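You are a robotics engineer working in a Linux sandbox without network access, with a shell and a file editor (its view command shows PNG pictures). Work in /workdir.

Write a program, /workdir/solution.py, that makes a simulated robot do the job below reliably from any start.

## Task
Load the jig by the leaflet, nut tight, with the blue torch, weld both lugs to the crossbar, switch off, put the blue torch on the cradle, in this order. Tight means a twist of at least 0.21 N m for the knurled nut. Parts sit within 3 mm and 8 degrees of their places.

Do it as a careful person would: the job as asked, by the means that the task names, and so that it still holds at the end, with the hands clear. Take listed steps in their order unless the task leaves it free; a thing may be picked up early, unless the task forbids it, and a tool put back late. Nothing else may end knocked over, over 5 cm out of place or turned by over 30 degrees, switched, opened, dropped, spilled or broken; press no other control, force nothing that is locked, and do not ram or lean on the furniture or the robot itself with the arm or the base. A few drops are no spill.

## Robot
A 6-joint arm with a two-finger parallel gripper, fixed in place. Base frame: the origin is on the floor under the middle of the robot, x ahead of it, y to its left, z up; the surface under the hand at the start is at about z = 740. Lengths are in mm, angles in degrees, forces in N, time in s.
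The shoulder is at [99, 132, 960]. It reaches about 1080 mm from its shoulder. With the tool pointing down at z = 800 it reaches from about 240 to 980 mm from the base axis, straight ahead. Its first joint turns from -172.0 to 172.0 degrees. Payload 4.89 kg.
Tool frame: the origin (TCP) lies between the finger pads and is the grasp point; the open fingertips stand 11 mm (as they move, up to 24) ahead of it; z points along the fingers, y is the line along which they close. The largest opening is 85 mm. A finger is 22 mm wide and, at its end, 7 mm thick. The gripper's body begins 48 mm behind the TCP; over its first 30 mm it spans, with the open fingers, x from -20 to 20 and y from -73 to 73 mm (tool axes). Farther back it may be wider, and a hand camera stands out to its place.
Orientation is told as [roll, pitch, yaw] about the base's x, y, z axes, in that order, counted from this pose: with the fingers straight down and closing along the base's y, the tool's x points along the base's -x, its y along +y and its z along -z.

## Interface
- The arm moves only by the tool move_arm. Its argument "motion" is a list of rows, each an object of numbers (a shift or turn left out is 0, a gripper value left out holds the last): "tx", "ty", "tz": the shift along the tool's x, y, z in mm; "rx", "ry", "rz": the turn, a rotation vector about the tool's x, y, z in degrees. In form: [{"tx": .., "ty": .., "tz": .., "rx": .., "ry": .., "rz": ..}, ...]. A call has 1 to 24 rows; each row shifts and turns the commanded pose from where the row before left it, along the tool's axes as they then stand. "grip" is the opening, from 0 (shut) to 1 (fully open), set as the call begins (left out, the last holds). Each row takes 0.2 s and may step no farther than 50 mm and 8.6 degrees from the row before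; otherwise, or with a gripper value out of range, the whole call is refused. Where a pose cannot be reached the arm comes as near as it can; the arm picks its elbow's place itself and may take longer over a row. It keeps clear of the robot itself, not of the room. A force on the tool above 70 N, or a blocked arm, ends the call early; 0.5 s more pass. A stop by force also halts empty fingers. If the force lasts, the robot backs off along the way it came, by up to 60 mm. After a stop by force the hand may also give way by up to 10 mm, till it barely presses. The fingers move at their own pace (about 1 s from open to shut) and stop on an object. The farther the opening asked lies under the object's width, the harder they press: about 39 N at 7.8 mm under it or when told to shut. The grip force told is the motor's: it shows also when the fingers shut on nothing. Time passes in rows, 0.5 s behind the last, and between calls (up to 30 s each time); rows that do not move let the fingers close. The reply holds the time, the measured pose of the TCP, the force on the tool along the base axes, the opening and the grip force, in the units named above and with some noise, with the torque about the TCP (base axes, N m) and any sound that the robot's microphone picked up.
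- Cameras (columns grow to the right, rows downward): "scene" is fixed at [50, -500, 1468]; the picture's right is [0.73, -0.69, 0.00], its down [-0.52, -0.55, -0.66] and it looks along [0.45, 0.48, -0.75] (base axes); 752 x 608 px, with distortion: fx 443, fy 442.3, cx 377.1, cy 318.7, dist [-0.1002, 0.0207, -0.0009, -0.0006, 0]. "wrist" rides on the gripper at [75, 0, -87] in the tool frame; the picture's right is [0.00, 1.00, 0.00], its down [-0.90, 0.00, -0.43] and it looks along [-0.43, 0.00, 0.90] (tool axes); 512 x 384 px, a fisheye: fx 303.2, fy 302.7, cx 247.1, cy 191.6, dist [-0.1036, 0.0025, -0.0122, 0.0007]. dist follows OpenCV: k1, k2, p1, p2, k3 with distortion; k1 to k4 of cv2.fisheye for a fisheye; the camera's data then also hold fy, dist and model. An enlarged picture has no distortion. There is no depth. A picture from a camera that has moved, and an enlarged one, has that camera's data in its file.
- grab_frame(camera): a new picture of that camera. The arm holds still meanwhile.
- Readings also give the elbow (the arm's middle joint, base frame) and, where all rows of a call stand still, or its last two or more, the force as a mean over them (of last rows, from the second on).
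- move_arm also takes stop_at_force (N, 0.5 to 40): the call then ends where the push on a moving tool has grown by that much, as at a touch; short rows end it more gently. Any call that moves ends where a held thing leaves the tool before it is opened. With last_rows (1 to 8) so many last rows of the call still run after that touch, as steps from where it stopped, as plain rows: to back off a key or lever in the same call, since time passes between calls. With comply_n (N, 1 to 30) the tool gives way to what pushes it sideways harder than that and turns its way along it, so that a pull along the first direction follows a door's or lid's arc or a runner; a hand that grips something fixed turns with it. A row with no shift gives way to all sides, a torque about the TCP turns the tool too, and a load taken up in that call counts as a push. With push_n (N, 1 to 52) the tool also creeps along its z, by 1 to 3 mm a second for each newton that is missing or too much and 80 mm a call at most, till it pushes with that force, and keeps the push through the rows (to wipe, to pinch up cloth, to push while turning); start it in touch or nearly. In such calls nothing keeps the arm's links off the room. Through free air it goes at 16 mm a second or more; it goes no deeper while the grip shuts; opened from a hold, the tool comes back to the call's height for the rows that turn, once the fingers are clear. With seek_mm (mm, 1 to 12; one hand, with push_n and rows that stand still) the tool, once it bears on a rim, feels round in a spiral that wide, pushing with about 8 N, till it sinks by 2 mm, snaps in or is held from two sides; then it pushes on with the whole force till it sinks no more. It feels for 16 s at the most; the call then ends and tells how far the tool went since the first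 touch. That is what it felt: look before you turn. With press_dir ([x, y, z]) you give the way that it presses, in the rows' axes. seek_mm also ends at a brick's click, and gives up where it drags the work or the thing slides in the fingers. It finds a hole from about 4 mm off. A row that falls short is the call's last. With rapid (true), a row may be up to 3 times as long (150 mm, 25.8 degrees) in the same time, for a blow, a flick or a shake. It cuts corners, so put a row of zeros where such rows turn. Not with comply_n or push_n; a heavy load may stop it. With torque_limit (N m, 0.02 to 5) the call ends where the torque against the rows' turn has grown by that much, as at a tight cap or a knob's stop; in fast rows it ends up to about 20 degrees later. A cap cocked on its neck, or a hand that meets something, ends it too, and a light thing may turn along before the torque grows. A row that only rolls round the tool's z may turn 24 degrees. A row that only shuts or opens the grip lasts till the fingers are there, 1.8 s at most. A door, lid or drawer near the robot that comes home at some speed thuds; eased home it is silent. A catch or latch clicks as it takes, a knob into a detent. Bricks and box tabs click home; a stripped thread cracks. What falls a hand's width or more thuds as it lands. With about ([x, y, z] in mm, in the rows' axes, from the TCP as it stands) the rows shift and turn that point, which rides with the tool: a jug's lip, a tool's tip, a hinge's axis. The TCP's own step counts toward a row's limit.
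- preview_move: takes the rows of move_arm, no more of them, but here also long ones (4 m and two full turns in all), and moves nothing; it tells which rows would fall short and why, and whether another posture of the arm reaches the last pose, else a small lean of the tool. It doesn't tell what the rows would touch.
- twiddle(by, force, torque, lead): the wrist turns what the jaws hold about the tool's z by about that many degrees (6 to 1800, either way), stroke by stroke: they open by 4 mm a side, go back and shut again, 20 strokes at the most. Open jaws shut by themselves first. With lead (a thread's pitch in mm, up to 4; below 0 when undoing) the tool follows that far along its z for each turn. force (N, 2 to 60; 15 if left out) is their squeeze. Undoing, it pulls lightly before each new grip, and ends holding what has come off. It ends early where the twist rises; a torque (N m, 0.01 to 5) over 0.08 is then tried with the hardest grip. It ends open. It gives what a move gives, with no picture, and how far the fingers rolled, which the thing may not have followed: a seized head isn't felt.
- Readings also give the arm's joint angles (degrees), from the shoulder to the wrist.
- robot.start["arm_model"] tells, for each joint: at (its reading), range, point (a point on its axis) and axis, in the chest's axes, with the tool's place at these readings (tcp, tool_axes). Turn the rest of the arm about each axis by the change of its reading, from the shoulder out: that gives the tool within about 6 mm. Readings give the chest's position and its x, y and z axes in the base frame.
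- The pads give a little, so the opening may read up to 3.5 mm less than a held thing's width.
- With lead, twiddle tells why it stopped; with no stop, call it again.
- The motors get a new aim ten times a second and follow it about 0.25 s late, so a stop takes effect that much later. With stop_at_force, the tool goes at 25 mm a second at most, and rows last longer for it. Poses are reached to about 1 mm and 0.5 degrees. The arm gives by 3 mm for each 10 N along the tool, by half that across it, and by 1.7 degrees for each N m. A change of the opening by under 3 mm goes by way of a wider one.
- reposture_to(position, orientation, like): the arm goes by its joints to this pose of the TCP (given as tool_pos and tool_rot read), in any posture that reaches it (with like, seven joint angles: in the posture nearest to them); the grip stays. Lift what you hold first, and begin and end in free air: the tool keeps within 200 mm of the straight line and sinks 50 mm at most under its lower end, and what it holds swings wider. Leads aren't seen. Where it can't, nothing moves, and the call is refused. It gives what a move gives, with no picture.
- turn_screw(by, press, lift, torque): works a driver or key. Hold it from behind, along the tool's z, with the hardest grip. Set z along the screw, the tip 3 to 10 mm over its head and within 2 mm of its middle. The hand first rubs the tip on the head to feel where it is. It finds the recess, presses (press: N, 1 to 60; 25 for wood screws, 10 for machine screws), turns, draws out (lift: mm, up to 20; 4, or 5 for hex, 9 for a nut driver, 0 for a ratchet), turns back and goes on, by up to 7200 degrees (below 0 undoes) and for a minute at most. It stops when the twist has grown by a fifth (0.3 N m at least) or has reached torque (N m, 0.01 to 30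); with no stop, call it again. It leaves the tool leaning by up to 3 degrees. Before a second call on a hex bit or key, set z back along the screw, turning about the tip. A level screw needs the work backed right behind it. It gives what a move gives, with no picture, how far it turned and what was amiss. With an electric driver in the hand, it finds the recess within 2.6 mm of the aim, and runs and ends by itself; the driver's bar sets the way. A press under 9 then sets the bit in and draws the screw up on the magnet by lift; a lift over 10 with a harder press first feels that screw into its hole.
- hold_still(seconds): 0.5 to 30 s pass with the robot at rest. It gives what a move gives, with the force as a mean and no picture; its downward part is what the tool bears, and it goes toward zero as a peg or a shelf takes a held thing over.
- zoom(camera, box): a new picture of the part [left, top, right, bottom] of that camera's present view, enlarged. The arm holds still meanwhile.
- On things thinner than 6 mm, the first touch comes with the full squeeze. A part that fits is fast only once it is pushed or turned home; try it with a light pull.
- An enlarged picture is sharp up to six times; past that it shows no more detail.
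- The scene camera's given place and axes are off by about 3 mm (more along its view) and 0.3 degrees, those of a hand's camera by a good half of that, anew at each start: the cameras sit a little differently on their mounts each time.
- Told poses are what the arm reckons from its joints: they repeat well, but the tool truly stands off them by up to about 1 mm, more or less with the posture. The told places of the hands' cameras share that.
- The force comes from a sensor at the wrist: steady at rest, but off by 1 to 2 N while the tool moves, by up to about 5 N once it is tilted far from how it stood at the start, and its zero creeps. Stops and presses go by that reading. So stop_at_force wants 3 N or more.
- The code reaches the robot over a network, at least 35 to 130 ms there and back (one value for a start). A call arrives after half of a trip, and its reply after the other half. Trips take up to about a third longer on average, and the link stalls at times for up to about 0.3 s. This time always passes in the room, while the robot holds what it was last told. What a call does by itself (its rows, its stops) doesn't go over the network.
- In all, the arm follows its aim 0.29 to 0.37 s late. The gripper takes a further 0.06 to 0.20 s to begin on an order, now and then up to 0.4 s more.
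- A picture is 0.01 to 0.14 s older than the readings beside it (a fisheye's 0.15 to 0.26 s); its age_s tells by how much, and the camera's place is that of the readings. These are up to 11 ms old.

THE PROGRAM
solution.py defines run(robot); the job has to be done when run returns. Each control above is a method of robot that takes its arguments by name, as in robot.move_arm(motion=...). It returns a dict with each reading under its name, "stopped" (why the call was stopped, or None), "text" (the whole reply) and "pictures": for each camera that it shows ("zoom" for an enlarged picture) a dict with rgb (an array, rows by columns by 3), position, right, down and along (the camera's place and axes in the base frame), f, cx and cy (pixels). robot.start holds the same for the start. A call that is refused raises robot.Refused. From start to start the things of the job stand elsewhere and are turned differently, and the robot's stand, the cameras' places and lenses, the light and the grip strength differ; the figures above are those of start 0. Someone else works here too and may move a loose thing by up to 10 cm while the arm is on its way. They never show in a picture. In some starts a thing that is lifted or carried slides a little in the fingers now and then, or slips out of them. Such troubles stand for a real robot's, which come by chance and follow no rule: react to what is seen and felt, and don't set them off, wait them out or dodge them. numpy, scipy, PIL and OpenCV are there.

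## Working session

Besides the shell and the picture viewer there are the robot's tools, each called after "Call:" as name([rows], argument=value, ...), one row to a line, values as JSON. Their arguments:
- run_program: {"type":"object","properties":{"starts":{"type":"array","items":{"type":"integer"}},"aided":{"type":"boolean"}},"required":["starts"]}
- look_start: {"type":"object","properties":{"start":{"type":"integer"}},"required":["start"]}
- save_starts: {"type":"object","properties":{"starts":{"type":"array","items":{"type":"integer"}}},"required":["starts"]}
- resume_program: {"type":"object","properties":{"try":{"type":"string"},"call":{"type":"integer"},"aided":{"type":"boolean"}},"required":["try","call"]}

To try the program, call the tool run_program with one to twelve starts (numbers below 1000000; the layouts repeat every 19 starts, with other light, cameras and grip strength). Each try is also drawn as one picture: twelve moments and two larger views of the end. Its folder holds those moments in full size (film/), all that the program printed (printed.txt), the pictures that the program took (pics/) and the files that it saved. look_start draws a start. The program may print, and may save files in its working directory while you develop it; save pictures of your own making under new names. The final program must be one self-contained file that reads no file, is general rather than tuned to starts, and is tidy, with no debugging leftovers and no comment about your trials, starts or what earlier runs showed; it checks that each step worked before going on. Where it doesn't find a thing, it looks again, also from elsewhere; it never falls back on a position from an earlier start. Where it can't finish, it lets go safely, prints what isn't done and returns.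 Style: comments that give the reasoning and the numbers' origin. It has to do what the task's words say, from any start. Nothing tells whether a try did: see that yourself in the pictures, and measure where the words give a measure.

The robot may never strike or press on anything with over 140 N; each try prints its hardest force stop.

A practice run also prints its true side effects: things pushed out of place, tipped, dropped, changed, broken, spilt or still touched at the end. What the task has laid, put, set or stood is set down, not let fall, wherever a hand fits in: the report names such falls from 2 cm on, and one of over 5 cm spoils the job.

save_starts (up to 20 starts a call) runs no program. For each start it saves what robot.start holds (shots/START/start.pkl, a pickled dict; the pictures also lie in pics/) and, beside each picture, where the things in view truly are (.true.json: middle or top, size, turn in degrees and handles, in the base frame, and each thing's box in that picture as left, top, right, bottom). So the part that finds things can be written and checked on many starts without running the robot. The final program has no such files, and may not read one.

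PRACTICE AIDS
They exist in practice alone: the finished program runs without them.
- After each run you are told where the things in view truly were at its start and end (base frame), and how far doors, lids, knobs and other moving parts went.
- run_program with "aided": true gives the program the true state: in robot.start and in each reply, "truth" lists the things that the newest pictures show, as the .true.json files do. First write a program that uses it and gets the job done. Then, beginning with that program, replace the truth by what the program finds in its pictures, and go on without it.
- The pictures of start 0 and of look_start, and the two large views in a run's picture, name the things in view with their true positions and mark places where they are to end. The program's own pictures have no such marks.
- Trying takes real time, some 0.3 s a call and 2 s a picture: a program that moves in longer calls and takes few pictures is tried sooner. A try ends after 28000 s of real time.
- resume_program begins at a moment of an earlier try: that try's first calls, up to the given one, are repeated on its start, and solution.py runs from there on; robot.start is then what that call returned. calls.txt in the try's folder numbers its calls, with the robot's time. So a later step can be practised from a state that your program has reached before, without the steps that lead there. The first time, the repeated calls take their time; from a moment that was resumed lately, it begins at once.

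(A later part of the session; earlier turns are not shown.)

Call:
run_program(starts=[152,134,135,137,138,139,140,142,143,146,148,149])

```text
start 152: the program ran to its end; ended at 1064 s after 446 calls; force stops 0; side effects: none; picture: runs/037_start152/film.png
truly, at the start (base frame, mm): crossbar middle [681.0, 319.0, 760.0], turned -96.0 degrees; locating pin middle [692.0, 512.0, 789.0], turned 51.0 degrees; pivot bush middle [769.0, 440.0, 750.0], turned -87.0 degrees; copper spacer middle [703.0, -261.0, 750.0], turned 4.0 degrees; lug plate middle [573.0, -177.0, 763.0], turned -73.0 degrees; locating pin middle [549.0, 151.0, 793.0], turned -27.0 degrees; pivot bush middle [481.0, 366.0, 765.0], turned -177.0 degrees; copper spacer middle [771.0, 154.0, 750.0], turned 118.0 degrees; lug plate middle [596.0, -254.0, 763.0], turned -73.0 degrees; clamp strap middle [694.0, 428.0, 764.0], turned -90.0 degrees; knurled nut middle [714.0, 568.0, 754.0], turned -81.0 degrees; blue torch middle [810.0, -134.0, 807.0], turned -90.0 degrees; cradle top [810.0, -160.0, 819.0], turned -90.0 degrees; red torch button middle [810.0, -114.0, 856.0], slid to -0.0 (shut 0.0, open 4.0); blue lug board middle [566.0, -155.0, 752.0], turned -73.0 degrees
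truly, at the end (base frame, mm): crossbar middle [599.0, 171.0, 782.0], turned -90.0 degrees; locating pin middle [685.0, 170.0, 779.0], turned 20.0 degrees; pivot bush middle [685.0, 170.0, 787.0], turned -10.0 degrees; copper spacer middle [645.0, 127.0, 766.0], turned 34.0 degrees; lug plate middle [555.0, 126.0, 780.0], turned -90.0 degrees; locating pin middle [515.0, 170.0, 779.0], turned -57.0 degrees; pivot bush middle [514.0, 171.0, 787.0], turned 153.0 degrees; lug plate middle [645.0, 126.0, 780.0], turned -90.0 degrees; clamp strap middle [600.0, 208.0, 807.0], turned 90.0 degrees; knurled nut middle [600.0, 208.0, 820.0], turned 0.0 degrees; blue torch middle [810.0, -133.0, 807.0], turned -90.0 degrees; cradle top [810.0, -160.0, 819.0], turned -90.0 degrees; red torch button middle [809.0, -114.0, 856.0], slid to -0.0 (shut 0.0, open 4.0); blue lug board middle [566.0, -155.0, 752.0], turned -73.0 degrees
truly, parts that move: red torch button slides from 0 (shut) to 4 (open) mm: -0 at the start, -0 to 4 on the way, -0 at the end
Once more: the nut slipped out of the fingers
The job is done.

start 134: the program ran to its end; ended at 881 s after 380 calls; force stops 0; side effects: none; picture: runs/037_start134/film.png
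truly, at the start (base frame, mm): crossbar middle [567.0, 217.0, 760.0], turned -96.0 degrees; locating pin middle [641.0, 117.0, 793.0], turned 122.0 degrees; pivot bush middle [746.0, 299.0, 765.0], turned 41.0 degrees; copper spacer middle [477.0, -203.0, 750.0], turned -31.0 degrees; lug plate middle [531.0, -249.0, 763.0], turned -99.0 degrees; locating pin middle [448.0, 317.0, 777.0], turned 49.0 degrees; pivot bush middle [462.0, 108.0, 765.0], turned 19.0 degrees; copper spacer middle [631.0, -333.0, 750.0], turned 64.0 degrees; lug plate middle [518.0, -327.0, 763.0], turned -99.0 degrees; clamp strap middle [680.0, 345.0, 764.0], turned -90.0 degrees; knurled nut middle [796.0, 353.0, 748.0], turned 23.0 degrees; blue torch middle [810.0, -234.0, 807.0], turned -90.0 degrees; cradle top [810.0, -260.0, 819.0], turned -90.0 degrees; blue lug board middle [535.0, -226.0, 752.0], turned -99.0 degrees; red torch button middle [810.0, -214.0, 856.0], slid to -0.0 (shut 0.0, open 4.0)
truly, at the end (base frame, mm): crossbar middle [599.0, 70.0, 782.0], turned -90.0 degrees; locating pin middle [515.0, 70.0, 779.0], turned 91.0 degrees; pivot bush middle [685.0, 70.0, 787.0], turned 71.0 degrees; copper spacer middle [555.0, 27.0, 766.0], turned -106.0 degrees; lug plate middle [555.0, 26.0, 780.0], turned -90.0 degrees; locating pin middle [685.0, 70.0, 779.0], turned 49.0 degrees; pivot bush middle [514.0, 70.0, 787.0], turned -11.0 degrees; copper spacer middle [645.0, 27.0, 766.0], turned 94.0 degrees; lug plate middle [645.0, 26.0, 780.0], turned -90.0 degrees; clamp strap middle [601.0, 107.0, 807.0], turned -90.0 degrees; knurled nut middle [600.0, 108.0, 820.0], turned 52.0 degrees; blue torch middle [810.0, -234.0, 807.0], turned -90.0 degrees; cradle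 top [810.0, -260.0, 819.0], turned -90.0 degrees; red torch button middle [810.0, -214.0, 856.0], slid to -0.0 (shut 0.0, open 4.0); blue lug board middle [535.0, -226.0, 752.0], turned -99.0 degrees
truly, parts that move: red torch button slides from 0 (shut) to 4 (open) mm: -0 at the start, -0 to 4 on the way, -0 at the end
The job is done.

start 135: the program ran to its end; ended at 1011 s after 417 calls; force stops 0; side effects: none; picture: runs/037_start135/film.png
truly, at the start (base frame, mm): crossbar middle [690.0, -401.0, 760.0], turned -126.0 degrees; locating pin middle [719.0, -100.0, 789.0], turned -58.0 degrees; pivot bush middle [910.0, -307.0, 765.0], turned -44.0 degrees; copper spacer middle [288.0, -673.0, 762.0], turned 164.0 degrees; lug plate middle [195.0, -700.0, 763.0], turned -155.0 degrees; locating pin middle [621.0, -201.0, 789.0], turned -8.0 degrees; pivot bush middle [685.0, -582.0, 765.0], turned -172.0 degrees; copper spacer middle [552.0, -710.0, 750.0], turned 153.0 degrees; lug plate middle [122.0, -733.0, 763.0], turned -155.0 degrees; clamp strap middle [778.0, -318.0, 764.0], turned -135.0 degrees; knurled nut middle [851.0, -190.0, 751.0], turned 76.0 degrees; blue torch middle [443.0, -844.0, 807.0], turned -135.0 degrees; cradle top [425.0, -863.0, 819.0], turned -135.0 degrees; blue pin board middle [747.0, -237.0, 754.0], turned -135.0 degrees
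truly, at the end (base frame, mm): crossbar middle [510.0, -481.0, 782.0], turned -135.0 degrees; locating pin middle [569.0, -541.0, 779.0], turned -88.0 degrees; pivot bush middle [570.0, -541.0, 787.0], turned -43.0 degrees; lug plate middle [446.0, -480.0, 780.0], turned -135.0 degrees; locating pin middle [449.0, -420.0, 779.0], turned -67.0 degrees; pivot bush middle [450.0, -421.0, 787.0], turned -172.0 degrees; lug plate middle [510.0, -544.0, 780.0], turned -135.0 degrees; clamp strap middle [536.0, -454.0, 807.0], turned -135.0 degrees; knurled nut middle [536.0, -454.0, 820.0], turned 108.0 degrees; blue torch middle [443.0, -845.0, 807.0], turned -135.0 degrees; cradle top [425.0, -863.0, 819.0], turned -135.0 degrees; red torch button middle [456.0, -831.0, 856.0], slid to -0.0 (shut 0.0, open 4.0); blue lug board middle [216.0, -690.0, 752.0], turned -155.0 degrees; leaflet middle [814.0, -723.0, 873.0], turned -122.0 degrees
truly, parts that move: red torch button slides from 0 (shut) to 4 (open) mm: -0 at the start, -0 to 4 on the way, -0 at the end
Once more: the crossbar has been moved
The job is done.

start 137: the program ran to its end; ended at 1037 s after 432 calls; force stops 0; side effects: none; picture: runs/037_start137/film.png
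truly, at the start (base frame, mm): crossbar middle [677.0, -301.0, 760.0], turned -130.0 degrees; locating pin middle [815.0, -332.0, 777.0], turned -43.0 degrees; pivot bush middle [865.0, -217.0, 777.0], turned 137.0 degrees; copper spacer middle [236.0, -503.0, 750.0], turned -91.0 degrees; lug plate middle [267.0, -588.0, 763.0], turned -134.0 degrees; locating pin middle [517.0, -364.0, 793.0], turned -148.0 degrees; pivot bush middle [822.0, -141.0, 777.0], turned 171.0 degrees; copper spacer middle [469.0, -549.0, 750.0], turned -144.0 degrees; lug plate middle [212.0, -646.0, 763.0], turned -134.0 degrees; clamp strap middle [787.0, -251.0, 764.0], turned -135.0 degrees; knurled nut middle [960.0, -157.0, 748.0], turned 164.0 degrees; blue torch middle [479.0, -738.0, 807.0], turned -135.0 degrees; cradle top [460.0, -756.0, 819.0], turned -135.0 degrees; blue pin board middle [756.0, -169.0, 754.0], turned -135.0 degrees
truly, at the end (base frame, mm): crossbar middle [546.0, -373.0, 782.0], turned -135.0 degrees; locating pin middle [605.0, -435.0, 779.0], turned -60.0 degrees; pivot bush middle [485.0, -315.0, 787.0], turned 120.0 degrees; lug plate middle [545.0, -437.0, 780.0], turned -135.0 degrees; locating pin middle [485.0, -315.0, 779.0], turned -165.0 degrees; pivot bush middle [606.0, -434.0, 787.0], turned 151.0 degrees; lug plate middle [482.0, -374.0, 780.0], turned -135.0 degrees; clamp strap middle [571.0, -348.0, 807.0], turned -135.0 degrees; knurled nut middle [571.0, -348.0, 820.0], turned 147.0 degrees; blue torch middle [479.0, -737.0, 807.0], turned -135.0 degrees; cradle top [460.0, -756.0, 819.0], turned -135.0 degrees; red torch button middle [493.0, -724.0, 856.0], slid to -0.0 (shut 0.0, open 4.0); blue lug board middle [283.0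, -571.0, 752.0], turned -134.0 degrees
truly, parts that move: red torch button slides from 0 (shut) to 4 (open) mm: -0 at the start, -0 to 4 on the way, -0 at the end
Once more: the lug isn't where it was seen
The job is done.

start 138: the program ran to its end; ended at 1369 s after 466 calls; force stops 0; side effects: none; picture: runs/037_start138/film.png
truly, at the start (base frame, mm): crossbar middle [748.0, 207.0, 760.0], turned -90.0 degrees; locating pin middle [781.0, 100.0, 793.0], turned -34.0 degrees; pivot bush middle [589.0, 183.0, 765.0], turned 15.0 degrees; copper spacer middle [711.0, -344.0, 750.0], turned -123.0 degrees; lug plate middle [605.0, -228.0, 763.0], turned -96.0 degrees; locating pin middle [686.0, 601.0, 751.0], turned 160.0 degrees; pivot bush middle [712.0, 309.0, 765.0], turned -99.0 degrees; copper spacer middle [719.0, -251.0, 750.0], turned 136.0 degrees; lug plate middle [597.0, -307.0, 763.0], turned -96.0 degrees; clamp strap middle [797.0, 369.0, 764.0], turned -98.0 degrees; knurled nut middle [890.0, 327.0, 748.0], turned -105.0 degrees; blue torch middle [910.0, -234.0, 807.0], turned -90.0 degrees; cradle top [910.0, -260.0, 819.0], turned -90.0 degrees; blue lug board middle [608.0, -205.0, 752.0], turned -96.0 degrees
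truly, at the end (base frame, mm): crossbar middle [699.0, 71.0, 782.0], turned -90.0 degrees; locating pin middle [615.0, 70.0, 779.0], turned -64.0 degrees; pivot bush middle [614.0, 70.0, 787.0], turned 60.0 degrees; copper spacer middle [745.0, 27.0, 766.0], turned -93.0 degrees; lug plate middle [655.0, 26.0, 780.0], turned -90.0 degrees; locating pin middle [785.0, 70.0, 779.0], turned 59.0 degrees; pivot bush middle [784.0, 70.0, 787.0], turned -130.0 degrees; copper spacer middle [655.0, 27.0, 766.0], turned 75.0 degrees; lug plate middle [745.0, 26.0, 780.0], turned -90.0 degrees; clamp strap middle [700.0, 108.0, 807.0], turned -90.0 degrees; knurled nut middle [700.0, 108.0, 820.0], turned -35.0 degrees; blue torch middle [911.0, -233.0, 807.0], turned -90.0 degrees; cradle top [910.0, -260.0, 819.0], turned -90.0 degrees; red torch button middle [911.0, -213.0, 856.0], slid to -0.0 (shut 0.0, open 4.0); blue lug board middle [608.0, -205.0, 752.0], turned -96.0 degrees
truly, parts that move: red torch button slides from 0 (shut) to 4 (open) mm: -0 at the start, -0 to 4 on the way, -0 at the end
Once more: the pin has been moved
Once more: the pin has shifted too far in the fingers
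The job is done.

start 139: the program ran to its end; ended at 905 s after 381 calls; force stops 0; side effects: none; picture: runs/037_start139/film.png
truly, at the start (base frame, mm): crossbar middle [595.0, -218.0, 760.0], turned 46.0 degrees; locating pin middle [524.0, -370.0, 793.0], turned 13.0 degrees; pivot bush middle [859.0, -260.0, 765.0], turned -151.0 degrees; copper spacer middle [158.0, -662.0, 750.0], turned 145.0 degrees; lug plate middle [309.0, -518.0, 763.0], turned -135.0 degrees; locating pin middle [885.0, -65.0, 777.0], turned 34.0 degrees; pivot bush middle [738.0, -127.0, 777.0], turned 35.0 degrees; copper spacer middle [444.0, -541.0, 750.0], turned 74.0 degrees; lug plate middle [253.0, -575.0, 763.0], turned -135.0 degrees; clamp strap middle [757.0, -178.0, 764.0], turned -132.0 degrees; knurled nut middle [885.0, -169.0, 748.0], turned -129.0 degrees; blue torch middle [443.0, -702.0, 807.0], turned -135.0 degrees; cradle top [425.0, -721.0, 819.0], turned -135.0 degrees; blue lug board middle [326.0, -501.0, 752.0], turned -135.0 degrees; red torch button middle [457.0, -689.0, 856.0], slid to -0.0 (shut 0.0, open 4.0)
truly, at the end (base frame, mm): crossbar middle [510.0, -339.0, 782.0], turned 45.0 degrees; locating pin middle [449.0, -279.0, 779.0], turned -2.0 degrees; pivot bush middle [570.0, -399.0, 787.0], turned 164.0 degrees; copper spacer middle [511.0, -402.0, 766.0], turned -169.0 degrees; lug plate middle [446.0, -339.0, 780.0], turned -135.0 degrees; locating pin middle [569.0, -399.0, 779.0], turned -41.0 degrees; pivot bush middle [449.0, -279.0, 787.0], turned -9.0 degrees; copper spacer middle [447.0, -338.0, 766.0], turned -30.0 degrees; lug plate middle [510.0, -402.0, 780.0], turned -135.0 degrees;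 clamp strap middle [536.0, -312.0, 807.0], turned -135.0 degrees; knurled nut middle [536.0, -312.0, 820.0], turned -88.0 degrees; blue torch middle [443.0, -703.0, 807.0], turned -135.0 degrees; cradle top [425.0, -721.0, 819.0], turned -135.0 degrees; blue lug board middle [326.0, -501.0, 752.0], turned -135.0 degrees; red torch button middle [457.0, -689.0, 856.0], slid to -0.0 (shut 0.0, open 4.0)
truly, parts that move: red torch button slides from 0 (shut) to 4 (open) mm: -0 at the start, -0 to 4 on the way, -0 at the end
The job is done.

start 140: the program ran to its end; ended at 867 s after 380 calls; force stops 0; side effects: none; picture: runs/037_start140/film.png
truly, at the start (base frame, mm): crossbar middle [130.0, 589.0, 760.0], turned 135.0 degrees; locating pin middle [127.0, 905.0, 777.0], turned -124.0 degrees; pivot bush middle [122.0, 460.0, 765.0], turned -92.0 degrees; copper spacer middle [543.0, 383.0, 750.0], turned -136.0 degrees; lug plate middle [507.0, 319.0, 763.0], turned -71.0 degrees; locating pin middle [86.0, 694.0, 789.0], turned -109.0 degrees; pivot bush middle [19.0, 552.0, 765.0], turned -175.0 degrees; copper spacer middle [412.0, 612.0, 750.0], turned 102.0 degrees; lug plate middle [533.0, 243.0, 763.0], turned -71.0 degrees; clamp strap middle [153.0, 773.0, 764.0], turned -58.0 degrees; knurled nut middle [141.0, 850.0, 760.0], turned 23.0 degrees; blue torch middle [632.0, 443.0, 807.0], turned -45.0 degrees; cradle top [651.0, 424.0, 819.0], turned -45.0 degrees; red torch button middle [618.0, 457.0, 856.0], slid to -0.0 (shut 0.0, open 4.0); blue lug board middle [500.0, 341.0, 752.0], turned -71.0 degrees
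truly, at the end (base frame, mm): crossbar middle [268.0, 508.0, 782.0], turned 135.0 degrees; locating pin middle [329.0, 569.0, 779.0], turned 176.0 degrees; pivot bush middle [208.0, 449.0, 787.0], turned -106.0 degrees; copper spacer middle [331.0, 511.0, 766.0], turned -16.0 degrees; lug plate middle [268.0, 447.0, 780.0], turned -45.0 degrees; locating pin middle [208.0, 449.0, 779.0], turned -139.0 degrees; pivot bush middle [329.0, 569.0, 787.0], turned 139.0 degrees; copper spacer middle [268.0, 446.0, 766.0], turned 132.0 degrees; lug plate middle [332.0, 510.0, 780.0], turned -45.0 degrees; clamp strap middle [241.0, 537.0, 807.0], turned -45.0 degrees; knurled nut middle [242.0, 536.0, 820.0], turned -73.0 degrees; blue torch middle [632.0, 443.0, 807.0], turned -45.0 degrees; cradle top [651.0, 424.0, 819.0], turned -45.0 degrees; red torch button middle [618.0, 457.0, 856.0], slid to -0.0 (shut 0.0, open 4.0); blue lug board middle [500.0, 341.0, 752.0], turned -71.0 degrees
truly, parts that move: red torch button slides from 0 (shut) to 4 (open) mm: -0 at the start, -0 to 4 on the way, -0 at the end
The job is done.

start 142: the program ran to its end; ended at 947 s after 414 calls; force stops 0; side effects: none; picture: runs/037_start142/film.png
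truly, at the start (base frame, mm): crossbar middle [657.0, -333.0, 760.0], turned -140.0 degrees; locating pin middle [479.0, -409.0, 793.0], turned -78.0 degrees; pivot bush middle [799.0, -462.0, 765.0], turned -159.0 degrees; copper spacer middle [168.0, -731.0, 750.0], turned -80.0 degrees; lug plate middle [298.0, -760.0, 763.0], turned -154.0 degrees; locating pin middle [948.0, -236.0, 777.0], turned -145.0 degrees; pivot bush middle [851.0, -308.0, 750.0], turned -139.0 degrees; copper spacer middle [523.0, -655.0, 750.0], turned 90.0 degrees; lug plate middle [226.0, -795.0, 763.0], turned -154.0 degrees; clamp strap middle [774.0, -285.0, 764.0], turned -136.0 degrees; knurled nut middle [844.0, -411.0, 748.0], turned 61.0 degrees; blue torch middle [478.0, -809.0, 807.0], turned -135.0 degrees; cradle top [460.0, -827.0, 819.0], turned -135.0 degrees
truly, at the end (base frame, mm): crossbar middle [545.0, -446.0, 782.0], turned -135.0 degrees; locating pin middle [484.0, -386.0, 779.0], turned -109.0 degrees; pivot bush middle [485.0, -386.0, 787.0], turned -159.0 degrees; lug plate middle [482.0, -444.0, 780.0], turned -135.0 degrees; locating pin middle [605.0, -506.0, 779.0], turned -175.0 degrees; pivot bush middle [605.0, -506.0, 787.0], turned 175.0 degrees; lug plate middle [546.0, -508.0, 780.0], turned -136.0 degrees; clamp strap middle [571.0, -420.0, 807.0], turned 45.0 degrees; knurled nut middle [571.0, -419.0, 820.0], turned 122.0 degrees; blue torch middle [478.0, -808.0, 807.0], turned -135.0 degrees; cradle top [460.0, -827.0, 819.0], turned -135.0 degrees; red torch button middle [492.0, -794.0, 856.0], slid to -0.0 (shut 0.0, open 4.0); blue lug board middle [319.0, -750.0, 752.0], turned -154.0 degrees
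truly, parts that move: red torch button slides from 0 (shut) to 4 (open) mm: -0 at the start, -0 to 4 on the way, -0 at the end
Once more: the strap slipped out of the fingers
The job is done.

start 143: the program ran to its end; ended at 1283 s after 400 calls; force stops 0; side effects: none; picture: runs/037_start143/film.png
truly, at the start (base frame, mm): crossbar middle [587.0, -120.0, 760.0], turned -135.0 degrees; locating pin middle [808.0, -164.0, 777.0], turned -154.0 degrees; pivot bush middle [496.0, -106.0, 765.0], turned 88.0 degrees; copper spacer middle [506.0, -465.0, 750.0], turned 137.0 degrees; lug plate middle [271.0, -521.0, 763.0], turned -119.0 degrees; locating pin middle [700.0, 64.0, 789.0], turned -130.0 degrees; pivot bush middle [769.0, -209.0, 765.0], turned -74.0 degrees; copper spacer middle [583.0, -376.0, 750.0], turned -157.0 degrees; lug plate middle [232.0, -591.0, 763.0], turned -119.0 degrees; clamp strap middle [734.0, -103.0, 764.0], turned -131.0 degrees; knurled nut middle [889.0, -9.0, 748.0], turned 178.0 degrees; blue torch middle [408.0, -596.0, 807.0], turned -135.0 degrees; cradle top [389.0, -615.0, 819.0], turned -135.0 degrees; red torch button middle [421.0, -583.0, 856.0], slid to -0.0 (shut 0.0, open 4.0); blue lug board middle [282.0, -500.0, 752.0], turned -119.0 degrees; blue torch lead middle [264.0, -795.0, 764.0]
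truly, at the end (base frame, mm): crossbar middle [473.0, -232.0, 782.0], turned -135.0 degrees; locating pin middle [413.0, -173.0, 779.0], turned 161.0 degrees; pivot bush middle [413.0, -173.0, 787.0], turned 148.0 degrees; copper spacer middle [475.0, -296.0, 766.0], turned 137.0 degrees; lug plate middle [411.0, -232.0, 780.0], turned -135.0 degrees; locating pin middle [534.0, -293.0, 779.0], turned -145.0 degrees; pivot bush middle [534.0, -293.0, 787.0], turned -60.0 degrees; copper spacer middle [411.0, -232.0, 766.0], turned 68.0 degrees; lug plate middle [475.0, -296.0, 780.0], turned -135.0 degrees; clamp strap middle [501.0, -206.0, 807.0], turned 45.0 degrees; knurled nut middle [501.0, -206.0, 820.0], turned 4.0 degrees; blue torch middle [408.0, -595.0, 807.0], turned -135.0 degrees; cradle top [389.0, -615.0, 819.0], turned -135.0 degrees; red torch button middle [422.0, -581.0, 856.0], slid to -0.0 (shut 0.0, open 4.0); blue lug board middle [282.0, -500.0, 752.0], turned -119.0 degrees
truly, parts that move: red torch button slides from 0 (shut) to 4 (open) mm: -0 at the start, -0 to 4 on the way, -0 at the end
The job is done.

start 146: the program ran to its end; ended at 931 s after 415 calls; force stops 0; side effects: none; picture: runs/037_start146/film.png
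truly, at the start (base frame, mm): crossbar middle [341.0, 591.0, 760.0], turned -43.0 degrees; locating pin middle [470.0, 453.0, 793.0], turned 156.0 degrees; pivot bush middle [302.0, 838.0, 765.0], turned -72.0 degrees; copper spacer middle [656.0, 59.0, 755.0], turned 11.0 degrees; lug plate middle [638.0, 171.0, 763.0], turned -53.0 degrees; locating pin middle [217.0, 872.0, 777.0], turned -119.0 degrees; pivot bush middle [257.0, 756.0, 777.0], turned -124.0 degrees; copper spacer middle [731.0, 308.0, 750.0], turned -71.0 degrees; lug plate middle [687.0, 108.0, 763.0], turned -53.0 degrees; clamp strap middle [322.0, 743.0, 764.0], turned -44.0 degrees; knurled nut middle [387.0, 793.0, 748.0], turned 59.0 degrees; blue torch middle [809.0, 408.0, 807.0], turned -45.0 degrees; cradle top [827.0, 389.0, 819.0], turned -45.0 degrees; blue lug board middle [624.0, 190.0, 752.0], turned -53.0 degrees
truly, at the end (base frame, mm): crossbar middle [445.0, 475.0, 782.0], turned -45.0 degrees; locating pin middle [385.0, 414.0, 779.0], turned 125.0 degrees; pivot bush middle [505.0, 534.0, 787.0], turned -88.0 degrees; lug plate middle [444.0, 411.0, 780.0], turned -45.0 degrees; locating pin middle [505.0, 534.0, 779.0], turned -164.0 degrees; pivot bush middle [385.0, 414.0, 787.0], turned 166.0 degrees; lug plate middle [508.0, 474.0, 780.0], turned -45.0 degrees; clamp strap middle [420.0, 501.0, 807.0], turned -45.0 degrees; knurled nut middle [419.0, 501.0, 820.0], turned 116.0 degrees; blue torch middle [808.0, 407.0, 807.0], turned -45.0 degrees; cradle top [827.0, 389.0, 819.0], turned -45.0 degrees; red torch button middle [795.0, 421.0, 856.0], slid to -0.0 (shut 0.0, open 4.0); blue lug board middle [624.0, 190.0, 752.0], turned -53.0 degrees
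truly, parts that move: red torch button slides from 0 (shut) to 4 (open) mm: -0 at the start, -0 to 4 on the way, -0 at the end
Once more: the bush slipped out of the fingers
The job is done.

start 148: the program ran to its end; ended at 809 s after 391 calls; force stops 0; side effects: none; picture: runs/037_start148/film.png
truly, at the start (base frame, mm): crossbar middle [714.0, 186.0, 760.0], turned -85.0 degrees; locating pin middle [807.0, 364.0, 777.0], turned 123.0 degrees; pivot bush middle [484.0, 420.0, 765.0], turned -15.0 degrees; copper spacer middle [571.0, -460.0, 750.0], turned -106.0 degrees; lug plate middle [687.0, -394.0, 763.0], turned -91.0 degrees; locating pin middle [665.0, 44.0, 793.0], turned -29.0 degrees; pivot bush middle [649.0, 233.0, 749.0], turned -173.0 degrees; copper spacer middle [704.0, -130.0, 750.0], turned 35.0 degrees; lug plate middle [685.0, -474.0, 763.0], turned -91.0 degrees; clamp strap middle [700.0, 326.0, 764.0], turned -88.0 degrees; knurled nut middle [668.0, 465.0, 754.0], turned 176.0 degrees; blue torch middle [860.0, -284.0, 807.0], turned -90.0 degrees; cradle top [860.0, -310.0, 819.0], turned -90.0 degrees; red torch button middle [860.0, -264.0, 856.0], slid to -0.0 (shut 0.0, open 4.0)
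truly, at the end (base frame, mm): crossbar middle [651.0, 21.0, 782.0], turned -90.0 degrees; locating pin middle [735.0, 20.0, 779.0], turned -106.0 degrees; pivot bush middle [735.0, 21.0, 787.0], turned -30.0 degrees; lug plate middle [605.0, -24.0, 780.0], turned -90.0 degrees; locating pin middle [565.0, 20.0, 779.0], turned -14.0 degrees; pivot bush middle [565.0, 21.0, 787.0], turned 120.0 degrees; lug plate middle [695.0, -24.0, 780.0], turned -90.0 degrees; clamp strap middle [650.0, 58.0, 807.0], turned -90.0 degrees; knurled nut middle [967.0, 612.0, 755.0], turned -160.0 degrees; blue torch middle [860.0, -284.0, 807.0], turned -90.0 degrees; cradle top [860.0, -310.0, 819.0], turned -90.0 degrees; red torch button middle [860.0, -264.0, 856.0], slid to -0.0 (shut 0.0, open 4.0); blue lug board middle [687.0, -371.0, 752.0], turned -91.0 degrees
truly, parts that move: red torch button slides from 0 (shut) to 4 (open) mm: -0 at the start, -0 to -0 on the way, -0 at the end
Once more: the pin slipped out of the fingers
Once more: the spacer has been moved
Once more: the nut slipped out of the fingers
Once more: no place to look from
Once more: no place to look from
Once more: no place to look from
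Once more: no place to look from
Once more: no place to look from
Once more: no place to look from
Once more: no place to look from
Once more: no place to look from
Once more: no place to look from
Once more: no place to look from
Once more: no place to look from
Can't load a nut: it went wrong too often.
Not done: load a nut, tighten the nut, weld the first lug, weld the second lug, switch off, put the torch on the cradle.

start 149: the program ran to its end; ended at 866 s after 380 calls; force stops 0; side effects: none; picture: runs/037_start149/film.png
truly, at the start (base frame, mm): crossbar middle [523.0, -244.0, 760.0], turned -136.0 degrees; locating pin middle [777.0, -174.0, 777.0], turned 64.0 degrees; pivot bush middle [531.0, -350.0, 765.0], turned 173.0 degrees; copper spacer middle [132.0, -374.0, 750.0], turned 159.0 degrees; lug plate middle [184.0, -614.0, 763.0], turned -130.0 degrees; locating pin middle [383.0, -298.0, 793.0], turned 155.0 degrees; pivot bush middle [561.0, -66.0, 777.0], turned 112.0 degrees; copper spacer middle [204.0, -359.0, 750.0], turned 144.0 degrees; lug plate middle [132.0, -676.0, 763.0], turned -130.0 degrees; clamp strap middle [604.0, -182.0, 764.0], turned -143.0 degrees; knurled nut middle [651.0, -79.0, 760.0], turned 45.0 degrees; blue torch middle [302.0, -702.0, 807.0], turned -135.0 degrees; cradle top [283.0, -721.0, 819.0], turned -135.0 degrees; blue pin board middle [584.0, -97.0, 754.0], turned -143.0 degrees; leaflet middle [752.0, -457.0, 873.0], turned -128.0 degrees
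truly, at the end (base frame, mm): crossbar middle [369.0, -340.0, 782.0], turned -135.0 degrees; locating pin middle [428.0, -399.0, 779.0], turned 65.0 degrees; pivot bush middle [308.0, -279.0, 787.0], turned 114.0 degrees; copper spacer middle [369.0, -402.0, 766.0], turned -154.0 degrees; lug plate middle [305.0, -339.0, 780.0], turned -135.0 degrees; locating pin middle [308.0, -279.0, 779.0], turned 125.0 degrees; pivot bush middle [428.0, -399.0, 787.0], turned 82.0 degrees; copper spacer middle [305.0, -338.0, 766.0], turned 39.0 degrees; lug plate middle [368.0, -402.0, 780.0], turned -135.0 degrees; clamp strap middle [394.0, -313.0, 807.0], turned -135.0 degrees; knurled nut middle [395.0, -312.0, 820.0], turned 74.0 degrees; blue torch middle [302.0, -703.0, 807.0], turned -135.0 degrees; cradle top [283.0, -721.0, 819.0], turned -135.0 degrees; red torch button middle [315.0, -689.0, 856.0], slid to -0.0 (shut 0.0, open 4.0); blue lug board middle [199.0, -597.0, 752.0], turned -130.0 degrees
truly, parts that move: red torch button slides from 0 (shut) to 4 (open) mm: -0 at the start, -0 to 4 on the way, -0 at the end
The job is done.
```

```bash
cd /workdir && cmp solution.py dev/solution_034.py && wc -l solution.py && cat /tmp/v1.py && python3 /tmp/v1.py 037 && ls
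```

```text
1962 solution.py
import sys,glob
from PIL import Image,ImageDraw
run=sys.argv[1]
fs=sorted(glob.glob('/workdir/runs/%s_*'%run))
def zooms(f): return sorted(glob.glob(f+'/pics/*_zoom.png'),key=lambda g:int(g.split('/')[-1].split('_')[0]))
W=Image.new('RGB',(1600,160*len(fs)))
for i,f in enumerate(fs):
    for k,g in enumerate(zooms(f)[-13:-3]):
        im=Image.open(g).convert('RGB').resize((160,160)); ImageDraw.Draw(im).text((2,2),f[-3:],fill='yellow'); W.paste(im,(160*k,160*i))
W.save('/tmp/a.png')
W=Image.new('RGB',(1600,250*((len(fs)+1)//2)))
for i,f in enumerate(fs):
    film=sorted(glob.glob(f+'/film/*.png'))
    for k,g in enumerate((film[0],film[-1])):
        im=Image.open(g).convert('RGB').resize((400,250)); ImageDraw.Draw(im).text((2,2),f[-3:],fill='yellow'); W.paste(im,(800*(i%2)+400*k,250*(i//2)))
W.save('/tmp/b.png')
dev
pics
runs
shots
solution.py
start0
```

View /tmp/a.png

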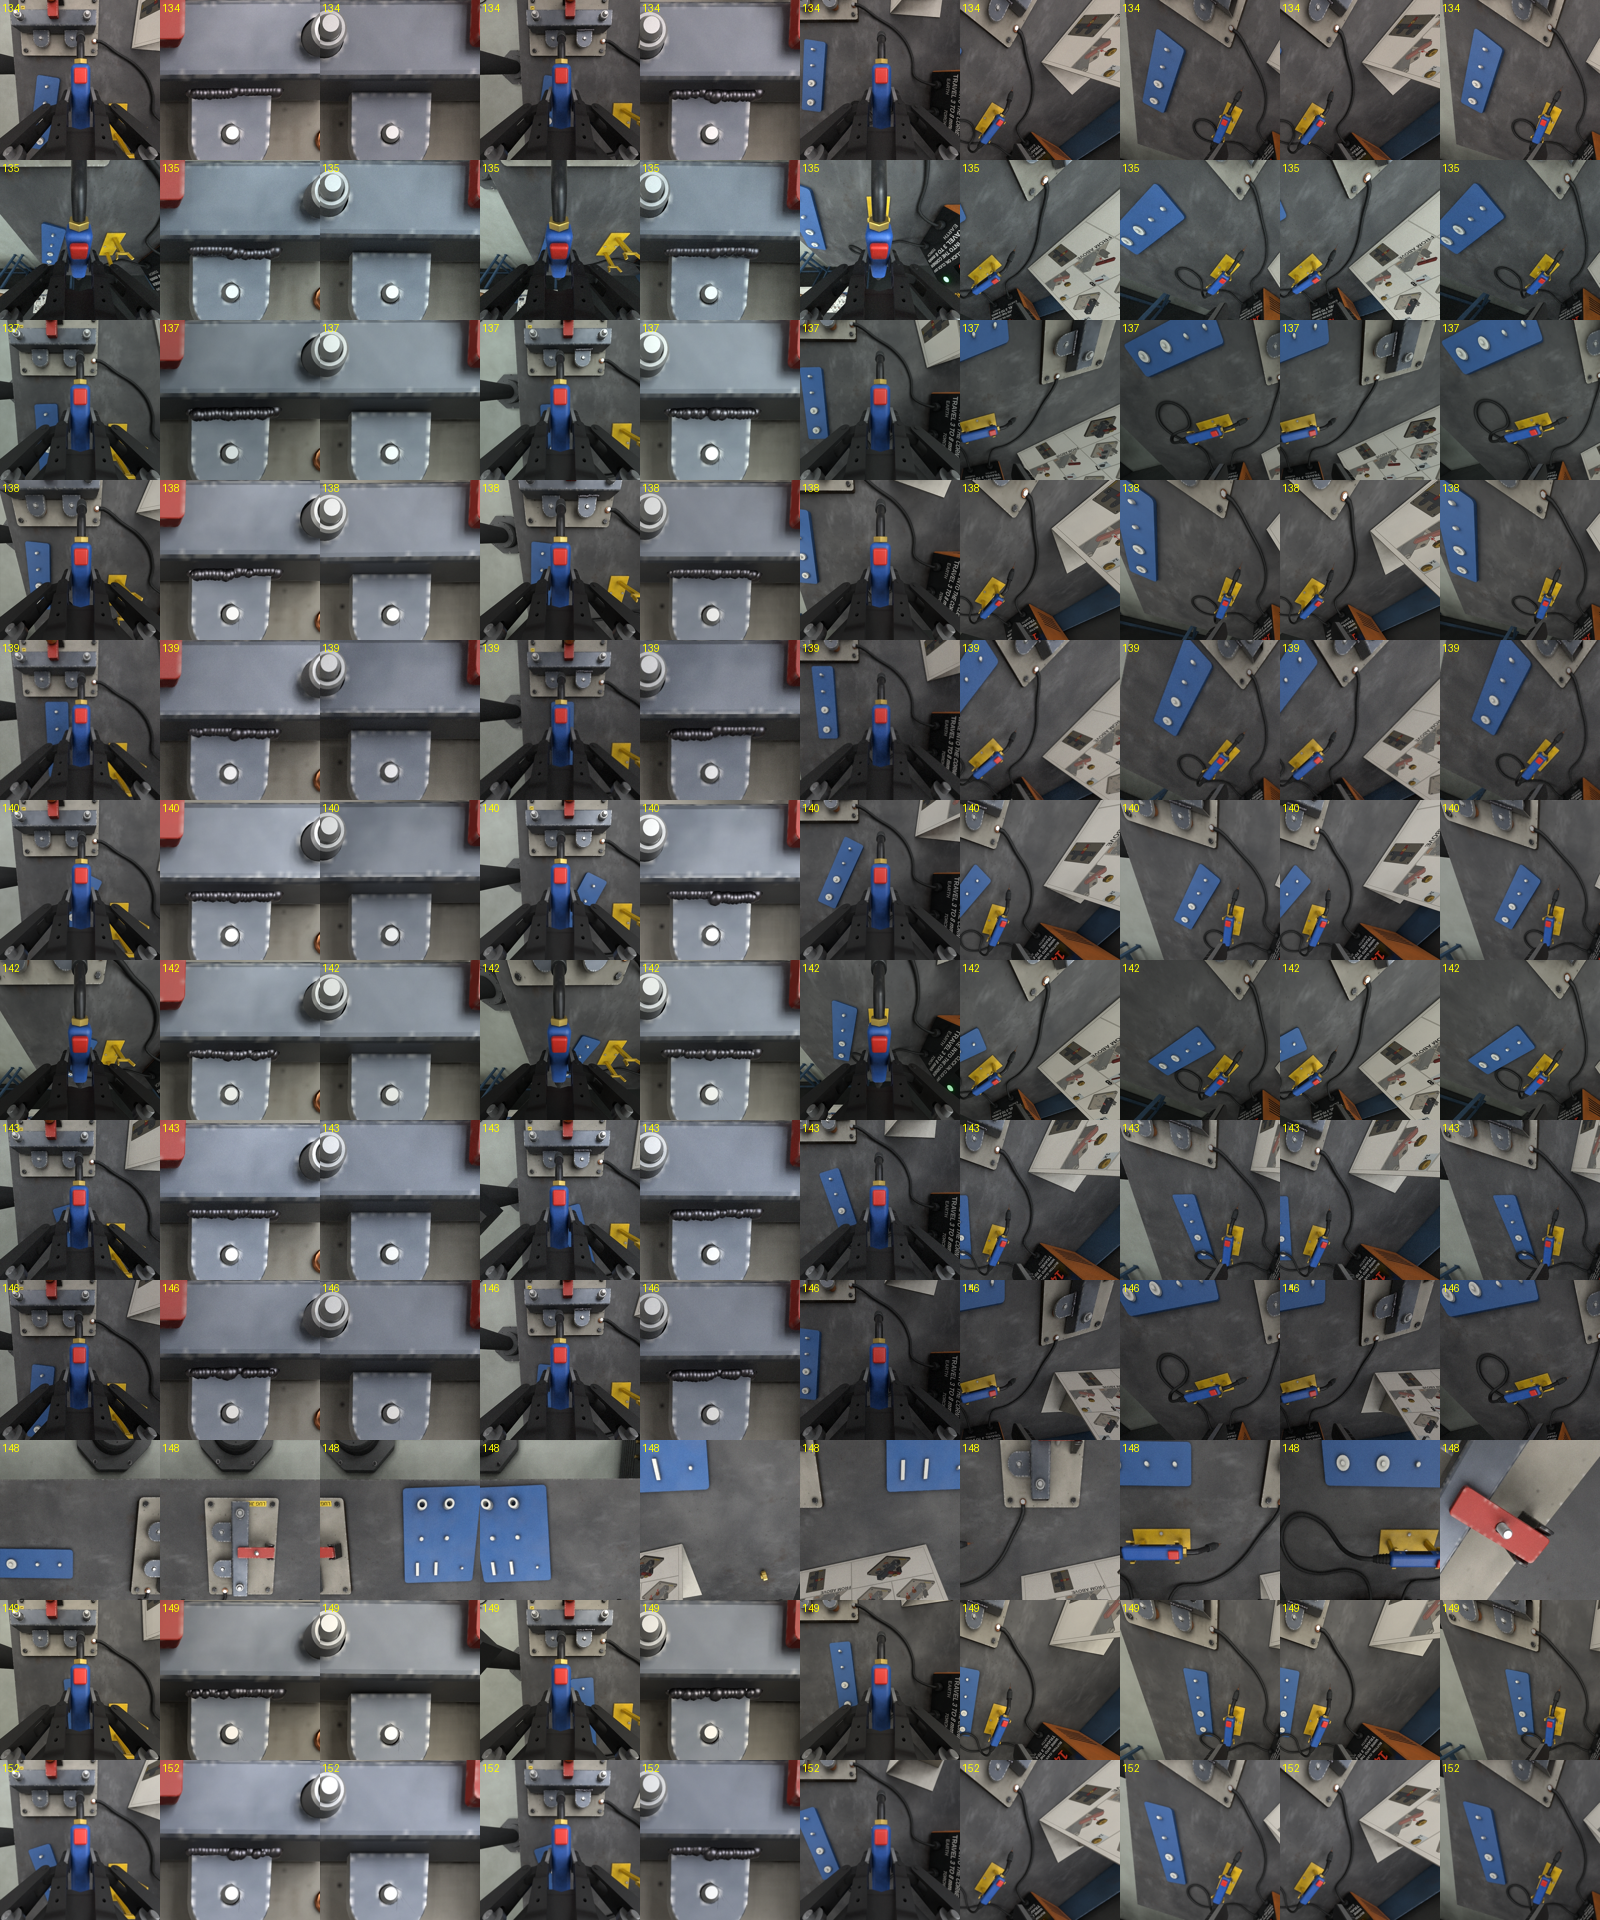

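View /tmp/b.png

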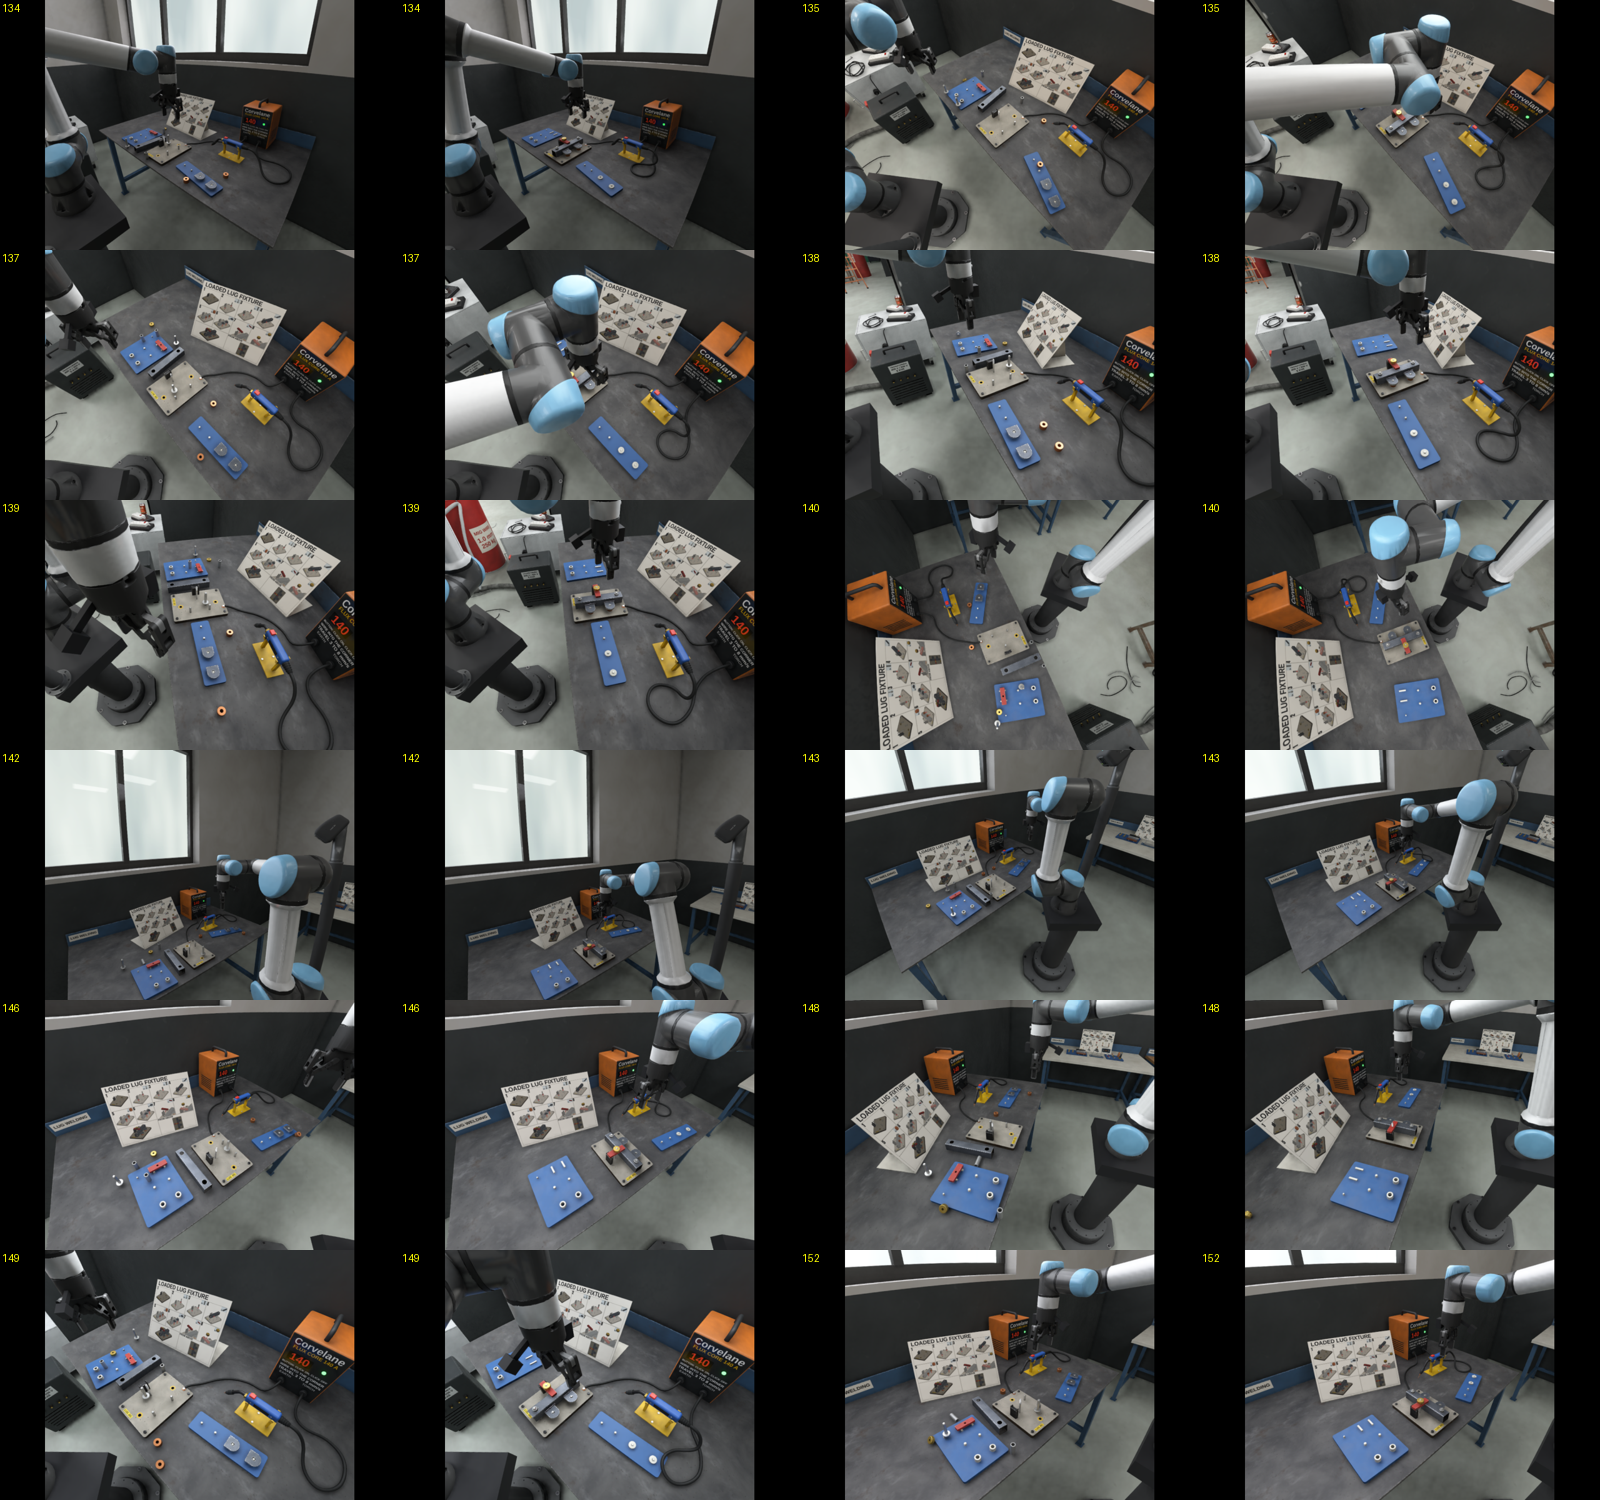

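```bash
cd /workdir && d=$(ls -d runs/037_*148*) && echo $d && cat $d/printed.txt | cut -c1-220 | tail -40 && wc -l dev/src/*.py && ls $d
```

```text
runs/037_start148
Once more: the pin slipped out of the fingers
Once more: the spacer has been moved
Once more: the nut slipped out of the fingers
Once more: no place to look from
Once more: no place to look from
Once more: no place to look from
Once more: no place to look from
Once more: no place to look from
Once more: no place to look from
Once more: no place to look from
Once more: no place to look from
Once more: no place to look from
Once more: no place to look from
Once more: no place to look from
Can't load a nut: it went wrong too often.
Not done: load a nut, tighten the nut, weld the first lug, weld the second lug, switch off, put the torch on the cradle.
  219 dev/src/1_geometry.py
  237 dev/src/2_shapes.py
  191 dev/src/3_vision.py
  325 dev/src/4_search.py
  118 dev/src/5_arm.py
  242 dev/src/6_plan.py
  630 dev/src/7_job.py
 1962 total
calls.txt
film
film.png
pics
printed.txt
solution.py
```

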